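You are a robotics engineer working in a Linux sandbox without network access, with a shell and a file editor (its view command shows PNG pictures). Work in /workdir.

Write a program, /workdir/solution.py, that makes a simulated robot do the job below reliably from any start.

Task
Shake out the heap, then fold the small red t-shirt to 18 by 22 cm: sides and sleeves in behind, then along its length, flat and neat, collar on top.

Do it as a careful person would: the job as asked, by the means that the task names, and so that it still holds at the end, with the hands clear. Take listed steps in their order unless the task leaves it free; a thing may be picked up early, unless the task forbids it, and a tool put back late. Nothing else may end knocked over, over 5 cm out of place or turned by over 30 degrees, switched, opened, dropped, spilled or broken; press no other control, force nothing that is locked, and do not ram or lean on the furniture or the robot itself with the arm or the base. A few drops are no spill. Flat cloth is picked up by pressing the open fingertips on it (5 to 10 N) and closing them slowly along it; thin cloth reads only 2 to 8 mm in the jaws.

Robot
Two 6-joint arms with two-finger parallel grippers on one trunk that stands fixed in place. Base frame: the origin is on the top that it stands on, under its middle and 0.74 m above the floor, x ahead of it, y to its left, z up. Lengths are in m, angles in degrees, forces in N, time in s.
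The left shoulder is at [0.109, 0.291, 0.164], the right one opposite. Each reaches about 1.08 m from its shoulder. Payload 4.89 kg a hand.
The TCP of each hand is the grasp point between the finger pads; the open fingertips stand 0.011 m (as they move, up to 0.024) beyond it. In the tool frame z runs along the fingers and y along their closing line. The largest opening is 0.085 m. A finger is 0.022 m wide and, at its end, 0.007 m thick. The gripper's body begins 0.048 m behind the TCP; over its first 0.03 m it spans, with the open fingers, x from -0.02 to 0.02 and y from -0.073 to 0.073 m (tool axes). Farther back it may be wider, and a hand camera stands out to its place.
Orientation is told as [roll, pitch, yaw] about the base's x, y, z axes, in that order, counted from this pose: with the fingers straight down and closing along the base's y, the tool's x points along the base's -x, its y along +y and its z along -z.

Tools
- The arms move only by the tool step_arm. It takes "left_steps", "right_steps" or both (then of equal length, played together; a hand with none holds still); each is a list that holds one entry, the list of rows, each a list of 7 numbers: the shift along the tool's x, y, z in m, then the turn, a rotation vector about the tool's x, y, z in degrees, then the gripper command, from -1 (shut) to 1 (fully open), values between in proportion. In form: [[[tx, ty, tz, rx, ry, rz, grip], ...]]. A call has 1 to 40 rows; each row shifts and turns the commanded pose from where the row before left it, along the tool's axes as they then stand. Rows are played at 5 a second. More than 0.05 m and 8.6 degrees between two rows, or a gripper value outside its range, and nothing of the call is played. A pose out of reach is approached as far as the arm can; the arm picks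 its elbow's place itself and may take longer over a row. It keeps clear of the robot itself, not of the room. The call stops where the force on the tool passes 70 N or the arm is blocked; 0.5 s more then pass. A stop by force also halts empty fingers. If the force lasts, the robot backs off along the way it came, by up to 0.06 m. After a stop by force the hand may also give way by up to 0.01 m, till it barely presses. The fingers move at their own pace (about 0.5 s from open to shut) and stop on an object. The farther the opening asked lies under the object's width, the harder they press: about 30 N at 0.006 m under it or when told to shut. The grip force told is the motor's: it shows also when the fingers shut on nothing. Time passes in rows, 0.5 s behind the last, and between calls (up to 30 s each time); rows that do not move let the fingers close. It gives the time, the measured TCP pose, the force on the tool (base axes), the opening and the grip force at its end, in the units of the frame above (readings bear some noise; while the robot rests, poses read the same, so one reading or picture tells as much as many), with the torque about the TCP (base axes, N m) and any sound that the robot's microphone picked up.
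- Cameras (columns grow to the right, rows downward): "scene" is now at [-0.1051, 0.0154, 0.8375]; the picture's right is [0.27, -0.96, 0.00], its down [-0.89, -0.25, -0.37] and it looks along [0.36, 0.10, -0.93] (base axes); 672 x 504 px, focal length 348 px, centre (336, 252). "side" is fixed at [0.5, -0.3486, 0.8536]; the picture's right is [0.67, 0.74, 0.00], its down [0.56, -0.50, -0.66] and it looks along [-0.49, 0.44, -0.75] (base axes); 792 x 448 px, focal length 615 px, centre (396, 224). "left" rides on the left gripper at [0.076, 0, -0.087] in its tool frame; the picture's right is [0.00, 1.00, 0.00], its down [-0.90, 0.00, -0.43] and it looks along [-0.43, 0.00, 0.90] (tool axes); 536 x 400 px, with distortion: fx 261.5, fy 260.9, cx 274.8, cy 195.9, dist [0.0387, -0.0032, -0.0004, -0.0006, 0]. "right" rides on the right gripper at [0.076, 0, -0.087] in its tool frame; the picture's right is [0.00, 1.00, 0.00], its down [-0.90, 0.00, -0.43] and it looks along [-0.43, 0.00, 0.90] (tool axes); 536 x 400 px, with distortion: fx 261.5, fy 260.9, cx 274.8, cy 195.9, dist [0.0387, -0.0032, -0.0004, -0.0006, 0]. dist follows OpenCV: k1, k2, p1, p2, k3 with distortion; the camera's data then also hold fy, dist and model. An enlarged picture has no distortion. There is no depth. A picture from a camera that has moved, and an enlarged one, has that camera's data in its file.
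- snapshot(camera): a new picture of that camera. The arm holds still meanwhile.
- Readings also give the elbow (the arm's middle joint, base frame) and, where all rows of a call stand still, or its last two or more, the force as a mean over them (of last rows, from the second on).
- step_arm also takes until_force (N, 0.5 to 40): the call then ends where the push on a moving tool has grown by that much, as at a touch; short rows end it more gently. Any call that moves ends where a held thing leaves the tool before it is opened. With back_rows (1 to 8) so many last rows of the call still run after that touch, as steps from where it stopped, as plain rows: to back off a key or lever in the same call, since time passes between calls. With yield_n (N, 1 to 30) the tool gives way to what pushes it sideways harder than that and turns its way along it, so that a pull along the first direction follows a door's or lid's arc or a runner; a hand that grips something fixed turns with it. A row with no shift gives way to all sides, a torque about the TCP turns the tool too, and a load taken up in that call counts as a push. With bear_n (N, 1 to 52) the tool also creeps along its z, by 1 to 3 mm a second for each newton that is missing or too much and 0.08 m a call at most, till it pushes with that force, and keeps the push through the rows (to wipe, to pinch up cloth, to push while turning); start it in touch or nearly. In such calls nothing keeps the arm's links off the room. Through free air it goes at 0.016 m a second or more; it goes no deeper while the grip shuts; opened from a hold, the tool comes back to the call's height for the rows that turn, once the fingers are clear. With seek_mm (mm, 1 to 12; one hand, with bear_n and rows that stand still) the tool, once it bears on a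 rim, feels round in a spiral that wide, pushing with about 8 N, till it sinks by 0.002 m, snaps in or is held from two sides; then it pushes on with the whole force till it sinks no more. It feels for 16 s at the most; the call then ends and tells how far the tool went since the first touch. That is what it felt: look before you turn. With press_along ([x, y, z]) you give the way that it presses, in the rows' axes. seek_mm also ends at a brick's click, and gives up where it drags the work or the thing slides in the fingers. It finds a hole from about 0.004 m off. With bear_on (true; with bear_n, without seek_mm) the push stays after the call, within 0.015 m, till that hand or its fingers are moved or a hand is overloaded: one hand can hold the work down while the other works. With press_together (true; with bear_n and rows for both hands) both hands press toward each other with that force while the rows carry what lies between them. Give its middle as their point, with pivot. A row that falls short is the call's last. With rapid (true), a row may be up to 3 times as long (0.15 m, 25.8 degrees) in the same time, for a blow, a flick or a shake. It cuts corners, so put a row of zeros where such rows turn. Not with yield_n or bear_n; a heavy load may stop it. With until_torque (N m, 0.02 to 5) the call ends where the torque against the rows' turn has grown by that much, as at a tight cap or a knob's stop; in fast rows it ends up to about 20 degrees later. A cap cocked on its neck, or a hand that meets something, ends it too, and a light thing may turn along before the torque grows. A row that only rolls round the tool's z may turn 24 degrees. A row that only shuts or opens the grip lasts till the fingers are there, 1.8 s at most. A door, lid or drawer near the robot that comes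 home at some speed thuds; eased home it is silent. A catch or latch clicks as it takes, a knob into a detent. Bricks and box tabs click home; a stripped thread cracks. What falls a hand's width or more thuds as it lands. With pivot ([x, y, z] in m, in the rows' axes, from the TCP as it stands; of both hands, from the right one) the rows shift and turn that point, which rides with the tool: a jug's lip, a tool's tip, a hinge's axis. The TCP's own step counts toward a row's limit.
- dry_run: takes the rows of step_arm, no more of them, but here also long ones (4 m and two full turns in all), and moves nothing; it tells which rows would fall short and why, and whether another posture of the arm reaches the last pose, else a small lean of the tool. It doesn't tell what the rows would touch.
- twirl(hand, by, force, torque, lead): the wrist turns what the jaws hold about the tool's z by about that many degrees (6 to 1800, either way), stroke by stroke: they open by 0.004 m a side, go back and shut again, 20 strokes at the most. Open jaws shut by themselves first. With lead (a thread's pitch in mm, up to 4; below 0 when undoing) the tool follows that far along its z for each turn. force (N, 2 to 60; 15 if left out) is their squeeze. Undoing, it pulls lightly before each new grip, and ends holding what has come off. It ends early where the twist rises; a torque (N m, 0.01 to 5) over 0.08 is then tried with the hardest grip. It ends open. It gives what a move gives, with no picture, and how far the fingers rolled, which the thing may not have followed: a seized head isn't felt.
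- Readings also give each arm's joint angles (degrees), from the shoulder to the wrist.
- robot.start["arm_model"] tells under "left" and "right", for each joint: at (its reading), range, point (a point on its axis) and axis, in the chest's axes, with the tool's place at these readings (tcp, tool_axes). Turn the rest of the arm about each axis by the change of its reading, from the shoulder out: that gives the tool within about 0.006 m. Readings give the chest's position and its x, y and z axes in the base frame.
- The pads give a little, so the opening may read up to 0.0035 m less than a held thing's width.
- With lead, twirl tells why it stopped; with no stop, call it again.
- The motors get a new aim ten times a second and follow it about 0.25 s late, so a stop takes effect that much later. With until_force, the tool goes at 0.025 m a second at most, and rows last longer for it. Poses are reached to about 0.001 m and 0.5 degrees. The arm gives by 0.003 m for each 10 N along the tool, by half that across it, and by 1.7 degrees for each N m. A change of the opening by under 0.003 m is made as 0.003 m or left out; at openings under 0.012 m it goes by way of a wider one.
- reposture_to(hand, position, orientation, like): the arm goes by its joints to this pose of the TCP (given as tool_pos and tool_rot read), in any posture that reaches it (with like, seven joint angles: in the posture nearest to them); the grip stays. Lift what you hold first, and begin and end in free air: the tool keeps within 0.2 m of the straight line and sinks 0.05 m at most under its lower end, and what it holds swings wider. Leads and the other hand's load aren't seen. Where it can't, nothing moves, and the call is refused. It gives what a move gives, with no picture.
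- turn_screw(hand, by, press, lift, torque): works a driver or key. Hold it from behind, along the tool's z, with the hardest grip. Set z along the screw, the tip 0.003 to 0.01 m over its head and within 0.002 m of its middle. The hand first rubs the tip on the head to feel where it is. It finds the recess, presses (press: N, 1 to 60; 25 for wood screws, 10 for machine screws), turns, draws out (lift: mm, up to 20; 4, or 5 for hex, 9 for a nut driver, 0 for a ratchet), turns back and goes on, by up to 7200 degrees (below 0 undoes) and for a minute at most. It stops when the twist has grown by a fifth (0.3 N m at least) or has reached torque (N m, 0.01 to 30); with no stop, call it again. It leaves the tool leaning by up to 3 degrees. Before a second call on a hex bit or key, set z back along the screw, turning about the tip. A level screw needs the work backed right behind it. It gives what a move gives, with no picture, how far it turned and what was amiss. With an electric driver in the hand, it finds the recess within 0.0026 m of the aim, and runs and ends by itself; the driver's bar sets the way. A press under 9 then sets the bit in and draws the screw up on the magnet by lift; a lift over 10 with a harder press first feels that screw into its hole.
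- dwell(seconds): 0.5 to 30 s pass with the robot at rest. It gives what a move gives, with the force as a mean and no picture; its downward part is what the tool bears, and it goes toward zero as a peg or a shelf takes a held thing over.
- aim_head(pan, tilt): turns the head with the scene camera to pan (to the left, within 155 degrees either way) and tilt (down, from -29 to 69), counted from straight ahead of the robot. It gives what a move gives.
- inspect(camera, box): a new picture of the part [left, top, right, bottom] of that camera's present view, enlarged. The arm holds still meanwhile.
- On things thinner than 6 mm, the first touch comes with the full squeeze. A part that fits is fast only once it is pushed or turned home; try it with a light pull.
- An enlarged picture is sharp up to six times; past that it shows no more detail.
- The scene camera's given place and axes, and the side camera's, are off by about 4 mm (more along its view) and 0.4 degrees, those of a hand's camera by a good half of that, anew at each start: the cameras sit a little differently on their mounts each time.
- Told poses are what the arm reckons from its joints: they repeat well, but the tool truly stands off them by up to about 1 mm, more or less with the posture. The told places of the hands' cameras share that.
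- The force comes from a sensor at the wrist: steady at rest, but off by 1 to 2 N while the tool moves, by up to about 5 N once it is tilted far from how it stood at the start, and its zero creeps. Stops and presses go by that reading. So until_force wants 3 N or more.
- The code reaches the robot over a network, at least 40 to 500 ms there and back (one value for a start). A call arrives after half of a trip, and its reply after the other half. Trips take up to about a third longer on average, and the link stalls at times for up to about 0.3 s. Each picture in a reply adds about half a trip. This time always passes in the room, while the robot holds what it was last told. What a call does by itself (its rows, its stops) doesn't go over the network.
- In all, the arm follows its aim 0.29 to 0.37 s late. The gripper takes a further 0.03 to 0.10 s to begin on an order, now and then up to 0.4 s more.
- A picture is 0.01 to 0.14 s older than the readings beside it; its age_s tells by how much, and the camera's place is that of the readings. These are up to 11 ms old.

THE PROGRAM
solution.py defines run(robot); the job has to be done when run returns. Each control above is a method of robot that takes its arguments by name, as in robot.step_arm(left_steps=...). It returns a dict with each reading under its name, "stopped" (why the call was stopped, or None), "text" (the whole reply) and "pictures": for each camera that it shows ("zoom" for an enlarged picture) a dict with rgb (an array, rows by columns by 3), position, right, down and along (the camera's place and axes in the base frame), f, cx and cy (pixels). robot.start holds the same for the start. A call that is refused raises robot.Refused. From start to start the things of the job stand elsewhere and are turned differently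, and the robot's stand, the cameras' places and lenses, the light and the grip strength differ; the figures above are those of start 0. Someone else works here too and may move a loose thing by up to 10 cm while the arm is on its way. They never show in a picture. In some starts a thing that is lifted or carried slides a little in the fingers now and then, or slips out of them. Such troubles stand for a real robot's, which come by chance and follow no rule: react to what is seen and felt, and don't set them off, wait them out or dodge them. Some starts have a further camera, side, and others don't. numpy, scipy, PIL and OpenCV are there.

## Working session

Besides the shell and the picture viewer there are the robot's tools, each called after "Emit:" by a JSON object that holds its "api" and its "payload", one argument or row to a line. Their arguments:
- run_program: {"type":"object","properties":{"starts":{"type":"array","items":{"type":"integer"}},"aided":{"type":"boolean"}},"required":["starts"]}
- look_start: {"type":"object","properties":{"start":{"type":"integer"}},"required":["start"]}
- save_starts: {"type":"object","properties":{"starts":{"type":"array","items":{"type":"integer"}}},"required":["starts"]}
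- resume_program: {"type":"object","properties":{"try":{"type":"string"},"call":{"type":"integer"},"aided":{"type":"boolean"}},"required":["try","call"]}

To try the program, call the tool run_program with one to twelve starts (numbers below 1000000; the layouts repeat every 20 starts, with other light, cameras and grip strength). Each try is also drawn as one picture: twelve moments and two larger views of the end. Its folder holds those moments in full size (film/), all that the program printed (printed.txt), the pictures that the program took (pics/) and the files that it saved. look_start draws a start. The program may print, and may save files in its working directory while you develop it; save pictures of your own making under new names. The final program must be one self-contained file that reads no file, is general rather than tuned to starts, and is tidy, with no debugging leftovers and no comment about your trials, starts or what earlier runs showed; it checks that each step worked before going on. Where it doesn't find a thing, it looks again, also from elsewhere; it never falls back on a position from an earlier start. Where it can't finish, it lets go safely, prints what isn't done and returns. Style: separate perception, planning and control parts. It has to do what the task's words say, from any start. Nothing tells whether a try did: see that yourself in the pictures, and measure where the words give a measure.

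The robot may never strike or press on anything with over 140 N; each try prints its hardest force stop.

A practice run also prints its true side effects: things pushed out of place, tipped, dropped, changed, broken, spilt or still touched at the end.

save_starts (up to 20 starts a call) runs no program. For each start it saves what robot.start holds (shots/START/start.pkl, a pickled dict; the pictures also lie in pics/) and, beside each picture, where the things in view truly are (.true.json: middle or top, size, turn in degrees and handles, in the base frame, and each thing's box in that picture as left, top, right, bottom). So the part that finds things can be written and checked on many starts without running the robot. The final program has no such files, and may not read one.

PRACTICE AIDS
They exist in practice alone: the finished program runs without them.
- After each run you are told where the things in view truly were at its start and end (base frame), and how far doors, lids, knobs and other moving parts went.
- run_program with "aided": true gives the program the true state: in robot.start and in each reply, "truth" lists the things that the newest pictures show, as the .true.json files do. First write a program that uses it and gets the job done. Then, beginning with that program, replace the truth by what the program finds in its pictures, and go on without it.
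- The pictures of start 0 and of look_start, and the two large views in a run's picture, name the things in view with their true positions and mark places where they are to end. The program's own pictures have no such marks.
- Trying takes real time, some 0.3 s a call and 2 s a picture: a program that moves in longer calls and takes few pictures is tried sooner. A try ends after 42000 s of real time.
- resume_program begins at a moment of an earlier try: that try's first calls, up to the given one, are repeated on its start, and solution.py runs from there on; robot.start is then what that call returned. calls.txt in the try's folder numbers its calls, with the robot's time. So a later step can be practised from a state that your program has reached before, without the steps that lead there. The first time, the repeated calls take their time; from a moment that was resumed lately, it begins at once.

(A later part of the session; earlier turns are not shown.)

```bash
cd /workdir; cat src/p3.py dev/e7.py dev/tap.py dev/build.sh dev/mock1.py dev/dbg.py
```

```text
# --------------------------------------------------------------------------
# Control
# --------------------------------------------------------------------------

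OPEN_WIDTH = 0.085
COMPLIANCE = np.array([0.00015, 0.00015, 0.0003])


class Arms:
    """Plays paths on the robot and keeps track of where the hands were told to be."""

    def __init__(self, robot):
        self.robot = robot
        self.state = np.zeros((2, 6))
        self.opening = OPEN_WIDTH
        self.take(robot.start)

    def take(self, reply):
        """Take in a reply's readings. Gives how far the hands are from where they were sent."""
        self.widths = np.array([reply[hand + "_grip_width"] for hand in HANDS])
        self.forces = np.array([reply[hand + "_contact_force"] for hand in HANDS])
        read = np.array([[*reply[hand + "_tool_pos"], *np.radians(reply[hand + "_tool_rot"])] for hand in HANDS])
        read[:, :3] += FINGERTIP * tool_axes(read)[:, :, 2] - COMPLIANCE * self.forces
        off = np.column_stack([read[:, :3] - self.state[:, :3], wrap(read[:, 3:] - self.state[:, 3:])])
        # The told orientation is truer than a reading under load, unless the hand was stopped.
        off[np.abs(off[:, 3:]).max(1) < 0.025, 3:] = 0
        self.state = self.state + off
        return np.linalg.norm(off[:, :3], axis=1).max()

    def play(self, path, openings=None, **options):
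        """Move along a path. Gives whether a touch that was asked for ended it."""
        openings = np.broadcast_to(self.opening if openings is None else openings, len(path))
        share = 3 if options.get("rapid") else 1
        rows, state = [], self.state
        for goal, opening in zip(path, openings):
            rows += [(pose, opening) for pose in join([state, goal], 0.049 * share, 0.144 * share)[1:]]
            state = goal
        for first in range(0, len(rows), 40):
            poses, gaps = map(np.array, zip(*rows[first:first + 40]))
            reply = self.robot.step_arm(**self.steps(poses, gaps), **options)
            self.state, self.opening = poses[-1], gaps[-1]
            missed = self.take(reply)
            if reply["stopped"]:
                if "until_force" in options and "as much as was asked" in reply["stopped"]:
                    return True
                raise Setback(reply["stopped"])
            if missed > 0.03:
                raise Setback("a hand fell short of its path")
        return False

    def steps(self, poses, openings):
        """The rows of step_arm for both hands: shifts and turns along the tool's own axes."""
        poses = np.concatenate([self.state[None], poses])
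        axes = tool_axes(poses)
        tcp = poses[..., :3] - FINGERTIP * axes[..., 2]
        steps = {}
        for arm, hand in enumerate(HANDS):
            back = axes[:-1, arm].transpose(0, 2, 1)
            shifts = np.einsum("nij,nj->ni", back, np.diff(tcp[:, arm], axis=0))
            turns = Rotation.from_matrix(back @ axes[1:, arm]).as_rotvec(degrees=True)
            grips = np.clip(2 * openings / OPEN_WIDTH - 1, -1, 1)
            steps[hand + "_steps"] = [np.column_stack([shifts, turns, grips]).tolist()]
        return steps

    def travel(self, goal, room, opening=None, back_off=0.0):
        self.play(travel_path(self.state, goal, room, back_off)[1:], opening)

    def pinch(self, pose, height):
        """Press the open fingertips on cloth of about this height and close them slowly."""
        self.play(join([self.state, raised(pose, height + 0.01)], 0.03)[1:])
        self.play(join([self.state, raised(pose, -0.004)], 0.005)[1:], until_force=4)
        openings = np.r_[self.opening, np.linspace(self.opening, 0, 5)]
        self.play([self.state] * len(openings), openings, bear_n=6)

    def release(self, opening):
        self.play([self.state] * 2, opening)


class Cameras:
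    def __init__(self, robot):
        self.robot = robot
        robot.aim_head(pan=0, tilt=58)
        self.whole = self.snapshot("scene")

    def snapshot(self, camera):
        return self.robot.snapshot(camera=camera)["pictures"][camera]

    def enlarged(self, points):
        """A new, enlarged picture of the scene camera that takes in these points."""
        pixels = project(self.whole, points)
        size = self.whole["rgb"].shape[1::-1]
        box = np.r_[pixels.min(0).clip(0, size), pixels.max(0).clip(0, size)].round().astype(int)
        return self.robot.inspect(camera="scene", box=box.tolist())["pictures"]["zoom"]

def run(robot):
    i = IDS[tuple(robot.start["left_tool_pos"])]
    # shoulder lateral, lay tilt, side (opening, tilt) x2, length (opening, tilt)
    V = {0: (0.09, 0, (.03, 40), (.04, 40), (.04, 40)),
         1: (0.105, 30, (.04, 40), (.03, 40), (.055, 0)),
         2: (0.12, 0, (.03, 20), (.03, 60), (.055, 40)),
         3: (0.133, 30, (.03, 60), (.03, 20), (.04, 0)),
         4: (0.105, 0, (.03, 40), (.03, 40), (.04, 20)),
         5: (0.09, 30, (.024, 40), (.024, 40), (.055, 20)),
         6: (0.12, 30, (.04, 20), (.04, 40), (.04, 60)),
         7: (0.133, 0, (.03, 0), (.04, 0), (.03, 40)),
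         8: (0.12, 30, (.024, 60), (.03, 40), (.04, 40)),
         9: (0.12, 0, (.03, 40), (.024, 20), (.055, 40)),
         10: (0.105, 30, (.03, 40), (.04, 60), (.03, 0)),
         11: (0.105, 0, (.04, 60), (.03, 40), (.04, 40))}[i]
    print("variant", i, V)
    robot = Tap(robot)
    arms, cams = Arms(robot), Cameras(robot)
    room = Room(cams.whole, robot_capsules(arms.state))
    print("room", room.far, room.right)
    X, Y = np.eye(2)
    zoom = lambda: cams.enlarged([[x, y, 0] for x in (0.08, room.far) for y in (-0.27, 0.36)])

    def look(back=0.05):
        arms.travel(park_pose(arms.state, room), room, back_off=back)
        pic = zoom()
        return shirt_on_table(pic, room), pic

    def take(outline, grips, carry, opening, height, use_shift=True):
        hover, pose, path = plan_pinch(grips, carry, room)
        print("pinch", pose[:, :2].round(4).tolist(), np.degrees(pose[:, 3:]).round().tolist())
        arms.travel(hover, room, opening)
        shift, fit = cloth_shift(outline, [cams.snapshot(h) for h in HANDS], pose[:, :2])
        print("shift", shift.round(4), round(float(fit), 3))
        move = np.r_[shift, 0, 0, 0, 0] * (use_shift and fit > 0.6)
        arms.pinch(pose + move, height)
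        return path + move

    def shake_out(path, span):
        arms.play(path[:np.argmax(path[:, 0, 2]) + 1])
        if span:
            taut = arms.play(stretch_path(arms.state, span)[1:], until_force=3)
            print("span", hand_span(arms.state), taut)
        arms.play(shake_path(arms.state, 0.008 if span else 0), rapid=True)
        pic = cams.enlarged([[HANG[0], HANG[1] + s * 0.3, z] for s in (1, -1) for z in (0.0, 0.54)])
        o = shirt_in_air(pic, arms.state)
        length = arms.state[:, 2].mean() - o.ring[:, 1].min()
        print("hang length", length, "area", o.area)
        return length

    def with_lay(lay):
        def carry(p):
            up = lift_path(p)
            return np.concatenate([up, lay(p, up[-1])[2::2]])
        return carry

    def fold(o, grips, line, inward, w, tilt, end, height):
        path = take(o, grips, lambda p: fold_path(p, line, inward, w / 2, math.radians(tilt), end), w, height)
        print("fold line", line.round(4), inward.round(3), "end", path[-1, :, :3].round(4).tolist(), np.degrees(path[-1, :, 3:]).round().tolist())
        cams.snapshot("scene")
        arms.play(path)
        for h in HANDS: cams.snapshot(h)
        cams.snapshot("scene")
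        arms.release(0.03)
        return look()[0]

    try:
        arms.travel(park_pose(arms.state, room), room, 0.0)
        o, pic = look(0)
        a, b = max(itertools.combinations(o.corners(), 2), key=lambda p: np.linalg.norm(p[0].place - p[1].place))
        grips = [Grip(c.place - 0.015 * c.outward, heading(across(c.outward))) for c in (a, b)]
        length = min(0.33, max(0.27, shake_out(take(o, grips, lift_path, 0.04, 0.015, False), 0.54)))
        end = np.array([min(room.far - 0.13, 0.54), 0.04])
        arms.play(lay_path(lay_wish(arms.state, end - (length + 0.03) * X, end, 0, length), room)[1:])
        arms.release(0.04)

        o, pic = look()
        hem, misfit = o.match(HEM_SHAPE, X)
        print("hem", hem.origin, hem.along, misfit)
        grips = []
        for side in (1, -1):
            lat = side * (o.edge(hem, side * hem.left, hem.place(0.025, 0)) - 0.012)
            lon = -o.edge(hem, -hem.along, hem.place(0, lat - side * 0.006))
            grips.append(Grip(hem.place(lon + 0.014, lat), heading(hem.along)))
        lay = lambda p, s: lay_wish(s, np.array([0.18, 0.04]), end, 0, 0.42)
        x = min(room.far - 0.29, 0.372)
        turned = lambda p, s: lay_wish(s, np.array([x, 0.17]), np.array([x, -0.17]), -math.pi / 2, 0.42)
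        shake_out(take(o, grips, with_lay(turned), 0.04, 0.005), 0.36)
        path = lay_path(lay(None, arms.state), room)
        k = np.argmax(path[:, 0, 2] < 0.25)
        arms.play(path[1:k])
        pic = zoom()
        neck, misfit = shirt_on_table(pic, room).match(NECK_SHAPE, -X)
        seam = front_seam(pic, neck)
        print("mid-lay neck", neck.origin, neck.along, misfit, "seam", seam)
        collar = -X
        if misfit < 0.008 and seam < 0.025:
            up = bar_path(arms.state, [np.r_[arms.state[0, 0] - 0.02, 0.04, 0.47, 0]], 0.04)
            wish = np.concatenate([up[:-1], turned(None, up[-1])])
            arms.play(lay_path(wish, room)[1:])
            collar = Y
        else:
            arms.play(path[k:])
        arms.release(0.04)

        o, pic = look()
        neck, misfit = o.match(NECK_SHAPE, collar)
        seam = front_seam(pic, neck)
        print("neck", neck.origin, neck.along, misfit, "seam", seam)
        grips = [Grip(neck.place(o.edge(neck, neck.along, neck.place(0, lat)) - 0.012, lat), heading(neck.along)) for lat in (V[0], -V[0])]
        front = -neck.along if seam > 0.025 else neck.along
        x = min(room.far - 0.325, 0.365)
        def lay(p, s, tilt=0):
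            angle = math.copysign(math.pi / 2, front @ [math.cos(bar_angle(p)), math.sin(bar_angle(p))])
            return lay_wish(s, np.array([x, -0.19]), np.array([x, 0.24]), angle, 0.395, math.radians(tilt))
        path = take(o, grips, with_lay(lay), 0.04, 0.01)
        held = path[0]
        shake_out(path, 0)
        try:
            path = lay_path(lay(held, arms.state, V[1] * 2 / 3), room)
            if np.abs(np.sin(path[-1, :, 5])).max() > 0.2: raise Setback("twisted")
        except Setback:
            print("no tilt"); path = lay_path(lay(held, arms.state), room)
        print("lay end", path[-1, :, :3].round(3).tolist(), np.degrees(path[-1, :, 3:]).round().tolist())
        arms.play(path[1:])
        cams.snapshot("scene")
        arms.release(0.03)

        o, pic = look()
        hem, mh = o.match(HEM_SHAPE, Y)
        neck, mn = o.match(NECK_SHAPE, Y)
        print("hem", hem.origin, hem.along, mh, "neck", neck.origin, neck.along, mn, "seam", front_seam(pic, neck), "area", o.area)
        body = Frame(hem.origin, unit(neck.origin - hem.origin)) if mn < 0.008 and abs(hem.measure(neck.origin)[1]) < 0.03 else hem
        for side, (w, tilt) in zip((1, -1), V[2:4]):
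            out = side * body.left
            lon, lat = body.measure(o.inside); lat = lat * side
            tip = np.argmax(np.where(lon > 0.2, lat, -1))
            band = (np.abs(lon - lon[tip]) < 0.04) & (lat > lat[tip] - 0.028)
            g1 = Grip(body.place(lon[band].mean(), side * (lat[tip] - 0.013)), heading(out))
            edge = o.edge(body, out, body.place(0.025, 0))
            low = -o.edge(body, -body.along, body.place(0, side * (edge - 0.025)))
            g2 = Grip(body.place(low + 0.016, side * (edge - w / 2 + 0.009)), heading(out))
            print("side", side, "edge", edge, "sleeve", lon[tip], lat[tip], lon[band].mean())
            o = fold(o, [drawn_in(g, -out, room) for g in (g1, g2)], body.place(0, side * 0.09), -out, w, tilt, 0.014, 0.005)
            print("edges", [round(o.edge(body, out, body.place(a, 0)), 4) for a in (0.02, 0.1, 0.2, 0.3, 0.37)], [round(o.edge(body, -out, body.place(a, 0)), 4) for a in (0.02, 0.1, 0.2)])
        w, tilt = V[4]
        grips = []
        for side in (1, -1):
            lat = side * (o.edge(body, side * body.left, body.place(0.37, 0)) - 0.018)
            grips.append(Grip(body.place(o.edge(body, body.along, body.place(0, lat)) - w / 2 + 0.01, lat), heading(body.along)))
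        lon = body.measure(o.ring)[0]
        print("length", lon.min(), lon.max())
        o = fold(o, grips, body.place(0.215, 0), -body.along, w, tilt, 0.022, 0.01)
        print("final", cv2.minAreaRect(o.ring.astype(np.float32)), o.area)
    except Setback as e:
        print("SETBACK", e)
        cams.snapshot("scene")

import time
class Tap:
    """dev: logs every call"""
    def __init__(s, robot):
        s.r = robot; s.start = robot.start; s.Refused = robot.Refused; s.T = None; s.n = 0
        s.note(robot.start)
    def note(s, r):
        for t in r.get("truth", []) or []:
            if "shirt" in t["name"]:
                s.T = t
                print("   TRUTH", {k: v for k, v in t.items() if k not in ("name", "box")})
    def __getattr__(s, name):
        def call(**kw):
            t = time.time()
            r = getattr(s.r, name)(**kw)
            s.n += 1
            o = {k: v for k, v in kw.items() if not k.endswith("_steps")}
            n = len(kw["left_steps"][0]) if "left_steps" in kw else ""
            print("#%d" % s.n, name, n, o, "real %.0f" % (time.time() - t), "clock", r.get("clock"), r.get("stopped") or "")
            if name == "step_arm":
                for h in HANDS:
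                    print("     ", h[0], r[h + "_tool_pos"], r[h + "_tool_rot"], "F", r[h + "_contact_force"], "w", r[h + "_grip_width"], r[h + "_grip_force"])
                extra = [l for l in r["text"].split("\n") if not l.startswith(("left_", "right_", "clock", "chest", "head", "left joints", "right joints", "stopped"))]
                if extra: print("      TEXT", extra)
            elif kw.get("camera") == "scene":
                s.note(r)
            return r
        return call

#!/bin/bash
# build.sh extra files...  -> solution.py (dev build)
cd /workdir; cat src/p0.py src/p1.py src/p2a.py src/p2b.py src/p3.py > dev/S.py
cat dev/S.py dev/quiet.py dev/ids.py "$@" > solution.py
import sys, pickle, json, copy, runpy, numpy as np, cv2
from scipy.spatial.transform import Rotation as Rot
sys.path.insert(0,'/workdir/dev')
import kin, util
RD=np.diag([-1.,1,-1]); H=('left','right')
half=[(0.154,0),(0.15,0.28),(0.165,0.255),(0.215,0.31),(0.135,0.388),(0.055,0.43),(0.03,0.418),(0,0.416)]
poly=np.array(half+[(-a,b) for a,b in half[::-1]])
G=np.stack(np.meshgrid(np.arange(-.23,.23,.002),np.arange(0,.44,.002)),-1).reshape(-1,2)
G=G[[cv2.pointPolygonTest(poly.astype(np.float32),(float(a),float(b)),False)>=0 for a,b in G]]
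KEY=np.array([(0.15,0),(-0.15,0),(0.225,0.32),(-0.225,0.32),(0,0.41)])
G=np.vstack([KEY,G])
import os; FACE=int(os.environ.get('FACE',0))
class Mock:
    class Refused(Exception): pass
    def __init__(s,i,noise=0):
        s.start=pickle.load(open(f'/workdir/shots/{i}/start.pkl','rb'))
        s.start['truth']=json.load(open(f'/workdir/shots/{i}/pics/000_scene.true.json'))['things']
        s.st={k:v for k,v in s.start.items() if k not in('pictures','arm_model')}
        s.P={h:(np.array(s.st[h+'_tool_pos']),Rot.from_euler('xyz',s.st[h+'_tool_rot'],degrees=True).as_matrix()@RD) for h in H}
        s.pts=None; s.face=FACE; s.lays=0; s.held=None; s.high=False; s.rng=np.random.default_rng(i); s.noise=noise
        s.scene=s.start['pictures']['scene']; s.st['stopped']=None
    def tips(s): return np.array([s.P[h][0]+0.0247*s.P[h][1][:,2] for h in H])
    def reply(s):
        r=copy.deepcopy(s.st); r['pictures']={}; return r
    def aim_head(s,pan,tilt): return s.reply()
    def dwell(s,seconds): s.st['clock']+=seconds; return s.reply()
    def cloth(s):
        if s.held is not None and s.high:
            t=s.tips(); u=(t[0]-t[1])/np.linalg.norm(t[0]-t[1]); m=t.mean(0)
            d=np.abs(G[:,1]-0.29) if s.lays==0 else G[:,1] if s.lays==1 else 0.4-G[:,1]
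            p=m+G[:,:1]*u-d[:,None]*[0,0,1]; p[:,0]+=np.minimum(p[:,2],0); p[:,2]=np.maximum(p[:,2],0.003); return p
        if s.pts is not None: return np.c_[s.pts,np.full(len(s.pts),0.003)]
    def render(s,cam):
        cam=dict(cam); c=s.cloth(); h,w=cam['rgb'].shape[:2]
        if c is None:
            g=np.stack(np.meshgrid(np.arange(0,.5,.002),np.arange(-.2,.3,.002)),-1).reshape(-1,2); g=np.c_[g,np.full(len(g),.003)]
            uv=util.project(s.scene,g).astype(int); p=s.scene['rgb'][uv[:,1].clip(0,503),uv[:,0].clip(0,671)].astype(float)
            c=g[(p[:,1]<0.5*p[:,0])&(p[:,1]-p[:,2]<0.27*(p[:,0]-p[:,2]))]
        im=np.zeros((h,w,3),np.uint8); im[:]=(170,135,85); m=np.zeros((h,w),np.uint8)
        c=c[(c-cam['position'])@cam['along']>0.03]
        uv=util.project(cam,c).astype(int); k=(uv[:,0]>=0)&(uv[:,0]<w)&(uv[:,1]>=0)&(uv[:,1]<h); m[uv[k,1],uv[k,0]]=1
        m=cv2.morphologyEx(m,cv2.MORPH_CLOSE,np.ones((7,7),np.uint8)); im[m>0]=(180,55,50)
        if s.pts is not None and (s.lays==2 and s.held is None or s.lays==1 and s.held is not None) and s.face:
            q=np.abs(G[:,1]-(0.422-0.06*np.maximum(1-(G[:,0]/0.062)**2,0)**0.75))<0.002; q&=np.abs(G[:,0])<0.06
            for a,b in util.project(cam,s.cloth()[q]).astype(int): cv2.circle(im,(int(a),int(b)),1,(130,40,35),-1)
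        cam['rgb']=im; return cam
    def truth(s):
        if s.pts is None: return s.st['truth']
        return [dict(name='shirt',own_corners=np.c_[s.pts[:4],np.zeros(4)].round(3).tolist(),neck=[*s.pts[4].round(3),0])]
    def snapshot(s,camera):
        cam=dict(s.start['pictures'][camera])
        if camera in H:
            p,R=s.P[camera]; cam.update(position=p+R@[.076,0,-.087],right=R@[0,1,0],down=R@[-.9026,0,-.4305],along=R@[-.4305,0,.9026])
        if camera!='scene' or s.pts is not None: cam=s.render(cam)
        return dict(stopped=None,text='',truth=s.truth(),pictures={camera:cam})
    def inspect(s,camera,box):
        json.dumps(box); cam=dict(s.scene); l,t,r,b=box; k=min(672/(r-l),504/(b-t))
        cam.update(f=cam['f']*k,cx=(cam['cx']-l)*k,cy=(cam['cy']-t)*k)
        return dict(stopped=None,text='',truth=s.truth(),pictures={'zoom':s.render(cam)})
    def step_arm(s,left_steps=None,right_steps=None,rapid=False,until_force=None,bear_n=None,**kw):
        st={h:x[0] for h,x in (('left',left_steps),('right',right_steps)) if x}
        assert len({len(x) for x in st.values()})==1
        n=len(next(iter(st.values()))); assert 1<=n<=40
        P=s.P; k=3 if rapid else 1; w=[1,1,0,0]; s.st['stopped']=None
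        for i in range(n):
            for h,x in st.items():
                r=x[i]; json.dumps(r)
                assert np.linalg.norm(r[:3])<=0.05*k and np.linalg.norm(r[3:6])<=8.6*k and -1<=r[6]<=1,(h,i,r)
                p,R=P[h]; P[h]=(p+R@r[:3],R@Rot.from_rotvec(r[3:6],degrees=True).as_matrix()); s.st[h+'_grip_width']=(r[6]+1)/2*0.085
            t=s.tips(); shut=s.st['left_grip_width']<0.001
            if shut and s.held is None and t[:,2].max()<0.03: s.held=t; s.high=False
            if s.held is not None:
                if shut: s.high|=t[:,2].min()>0.35
                else: s.drop(t)
            if s.held is not None:
                for h in H: s.st[h+'_grip_width']=0.0035
            C={h:kin.posture(h,*P[h]) for h in P}
            if any(c is None for c in C.values()): print('!! unreachable',i,{h:P[h][0] for h in P}); continue
            e=[kin.extent(c[0]) for c in C.values()]
            w=[min(w[0],*[kin.selfgap(c[0])[0] for c in C.values()]),min(w[1],kin.pairgap(C['left'][0],C['right'][0])[0]),max(w[2],e[0][0],e[1][0]),min(w[3],e[1][1])]
            if until_force and (t[:,2].min()<0.003 or (s.high and s.held is not None and np.linalg.norm(t[0]-t[1])>(0.45 if s.lays==0 else 0.27))):
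                s.st['stopped']='the force on the tool changed by as much as was asked'; n=i+1; break
        if w[0]<0.035 or w[1]<0.015 or w[3]<-0.585: print('!! tight',np.round(w,3),{h:P[h][0].round(3) for h in P})
        for h,(p,R) in P.items():
            s.st[h+'_tool_pos']=p.round(4).tolist(); s.st[h+'_tool_rot']=Rot.from_matrix(R@RD).as_euler('xyz',degrees=True).round(1).tolist()
        s.st['clock']=round(s.st['clock']+n*0.2+0.8,1)
        return s.reply()
    def drop(s,t):
        a,b=s.held[:,:2],t[:,:2]; s.held=None
        if s.high:
            u=(b[0]-b[1])/np.linalg.norm(b[0]-b[1]); m=b.mean(0)+s.noise*s.rng.normal(size=2)*0.008
            th=s.noise*s.rng.normal()*0.04; u=u*np.cos(th)+np.array([-u[1],u[0]])*np.sin(th)
            v=np.array([-u[1],u[0]])
            if s.lays==0: s.pts=m+G[:,:1]*u+np.abs(G[:,1:]-0.29)*v*(-np.sign(v[0]))
            elif s.lays==1: s.pts=m+G[:,:1]*u+np.maximum(G[:,1:]-0.11,0)*v*(-np.sign(v[0]) if abs(v[0])>0.7 else np.sign(v[1]))
            else: s.pts=m+G[:,:1]*u+(G[:,1:]-0.39)*v*np.sign(v[1])
            s.lays+=1
        elif s.pts is not None:
            a=a+0.015*(b-a)/np.linalg.norm(b-a,axis=1)[:,None]; m=(a+b)/2; u=(m[0]-m[1])/np.linalg.norm(m[0]-m[1]); nrm=np.array([-u[1],u[0]]); nrm*=np.sign(nrm@(a-b).mean(0))
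            d=(s.pts-m[0])@nrm; s.pts=s.pts-2*np.maximum(d,0)[:,None]*nrm
        s.high=False
if __name__=='__main__':
    for i in map(int,sys.argv[1:]):
        m=Mock(i,1); runpy.run_path('/workdir/solution.py')['run'](m); print('== mock',i,'clock',m.st['clock'])

def cnames():
    L=LINKS; n=[]
    n+=[f"{h} slack {k}" for h in "LR" for k in ("radius","near","reach","bend","roll")]
    n+=[f"{h} self {k}" for h in "LR" for k in L[5:]]
    n+=[f"{h} mast {k}" for h in "LR" for k in L[2:]]
    n+=[f"arm-arm L {k}" for k in L[1:]]
    n+=[f"{h} far {k} {e}" for h in "LR" for k in L[1:] for e in (0,1)]
    n+=[f"{h} rightwall {k} {e}" for h in "LR" for k in L[1:] for e in (0,1)]
    n+=[f"{h} thing {k} {e}" for h in "LR" for e in (0,1) for k in L[7:]]
    n+=[f"{h} table {k} {e}" for h in "LR" for e in (0,1) for k in L[7:-1]]
    return n
_relax=relax; _cl=clearances; _last=[None]
def clearances(states, room):
    c=_cl(states, room)
    if len(c)==_last[0]: _last.append((states,c))
    return c
def relax(path, give, room):
    _last[:]=[len(path)]
    try: return _relax(path, give, room)
    except Setback:
        for tag,(s,c) in (("first",_last[1]),("last",_last[-1])):
            r,k=np.unravel_index(c.argmin(),c.shape)
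            print("  DBG",tag,"row",r,"of",len(path),cnames()[k],round(c[r,k],3),s[r,:,:3].round(3).tolist(),np.degrees(s[r,:,3:]).round().tolist())
        raise
```

```bash
cd /workdir; cat dev/tops.py dev/sheet.py dev/util.py; python3 dev/tops.py 009 0,2,4,7,8,10 5 3; cp dev/v.jpg dev/v1.jpg; python3 dev/tops.py 007 0,1,2,3,4,5,6,7,9,12,13,14 4 4; cp dev/v.jpg dev/v2.jpg
```

```text
import sys,glob; sys.path.insert(0,'/workdir/dev')
from util import *
# tops.py run starts idx cols [scale] : top views of zoom pictures with 5 cm grid ticks
run,starts,idx,cols=sys.argv[1:5]; res=float(sys.argv[5]) if len(sys.argv)>5 else 0.00125
box=eval(sys.argv[6]) if len(sys.argv)>6 else (0.1,0.62,-0.24,0.34)
ims=[]
for s in starts.split(','):
    fs=sorted(glob.glob(f'/workdir/runs/{run}_start{s}/pics/*zoom.png')); prev=None
    for i in map(int,idx.split(',')):
        if not -len(fs)<=i<len(fs): ims.append(np.zeros((10,10,3),np.uint8)); continue
        c=load(fs[i][:-4]); im=top(c,*box,res,0.004)
        f=im.astype(float); m=((f[...,1]<0.56*f[...,2])&(f[...,1]-f[...,0]<0.27*(f[...,2]-f[...,0]))&(f[...,2]>35)).astype(np.uint8)
        im=np.clip(im*(170/np.median(f[...,2][m>0])),0,255).astype(np.uint8)
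        if prev is not None: cv2.drawContours(im,prev,-1,(255,255,0),1)
        prev=[max(cv2.findContours(m,cv2.RETR_EXTERNAL,cv2.CHAIN_APPROX_NONE)[0],key=len)]
        for x in np.arange(0.1,0.65,0.05):
            for y in np.arange(-0.25,0.4,0.05): cv2.circle(im,(int((box[3]-y)/res),int((box[1]-x)/res)),1,(255,255,255),-1)
        cv2.putText(im,f'{s}:{fs[i].split("/")[-1][:3]}',(5,20),0,0.6,(0,255,0),2); ims.append(im)
h,w=max(i.shape[0] for i in ims),max(i.shape[1] for i in ims)
cv2.imwrite('/workdir/dev/v.jpg',grid(ims,int(cols),(w,h)),[1,90])
import sys,glob; sys.path.insert(0,'/workdir/dev')
from util import *
# sheet.py run starts(comma) kind indices(comma) cols w h
run,starts,kind,idx=sys.argv[1:5]; cols,w,h=map(int,sys.argv[5:8])
ims=[]
for s in starts.split(','):
    fs=sorted(glob.glob(f'/workdir/runs/{run}_start{s}/pics/*{kind}.png'))
    for i in (range(len(fs)) if idx=='all' else map(int,idx.split(','))):
        if -len(fs)<=i<len(fs):
            im=cv2.imread(fs[i])
            if len(sys.argv)>8:
                l,t,r,b=map(int,sys.argv[8].split(',')); im=im[t:b,l:r].copy()
            cv2.putText(im,f'{s}:{fs[i].split("/")[-1][:3]}',(5,25),0,im.shape[1]/700,(0,255,0),2); ims.append(im)
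        else: ims.append(np.zeros((h,w,3),np.uint8))
cv2.imwrite('/workdir/dev/v.jpg',grid(ims,cols,(w,h)),[1,88])
import json, cv2, numpy as np
def load(path):
    c=json.load(open(path+'.json'))
    c={k:(np.array(v) if isinstance(v,list) else v) for k,v in c.items()}
    c['rgb']=cv2.imread(path+'.png')[:,:,::-1].copy()
    return c
def project(cam,P):
    d=np.asarray(P,float)-cam['position']; z=d@cam['along']
    x=(d@cam['right'])/z; y=(d@cam['down'])/z
    if 'dist' in cam:
        k1,k2,p1,p2,k3=cam['dist']; r2=x*x+y*y; s=1+k1*r2+k2*r2*r2+k3*r2**3
        x,y=x*s+2*p1*x*y+p2*(r2+2*x*x), y*s+p1*(r2+2*y*y)+2*p2*x*y
    return np.stack([cam['cx']+cam['f']*x,cam['cy']+cam.get('fy',cam['f'])*y],-1)
def top(cam,x0,x1,y0,y1,res=0.001,z=0):
    xs=np.arange(x1,x0,-res); ys=np.arange(y1,y0,-res)
    X,Y=np.meshgrid(xs,ys,indexing='ij')
    uv=project(cam,np.stack([X,Y,np.full_like(X,z)],-1)).astype(np.float32)
    return cv2.remap(cam['rgb'][:,:,::-1].copy(),uv[...,0],uv[...,1],cv2.INTER_LINEAR)
def grid(ims,cols,size=None):
    size=size or (ims[0].shape[1],ims[0].shape[0])
    out=[]
    for i in ims:
        s=min(size[0]/i.shape[1],size[1]/i.shape[0])
        j=cv2.resize(i,None,fx=s,fy=s,interpolation=cv2.INTER_AREA)
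        k=np.zeros((size[1],size[0],3),np.uint8); k[:j.shape[0],:j.shape[1]]=j[:size[1],:size[0]]
        out.append(k)
    while len(out)%cols: out.append(np.zeros_like(out[0]))
    return np.vstack([np.hstack(out[i:i+cols]) for i in range(0,len(out),cols)])
```

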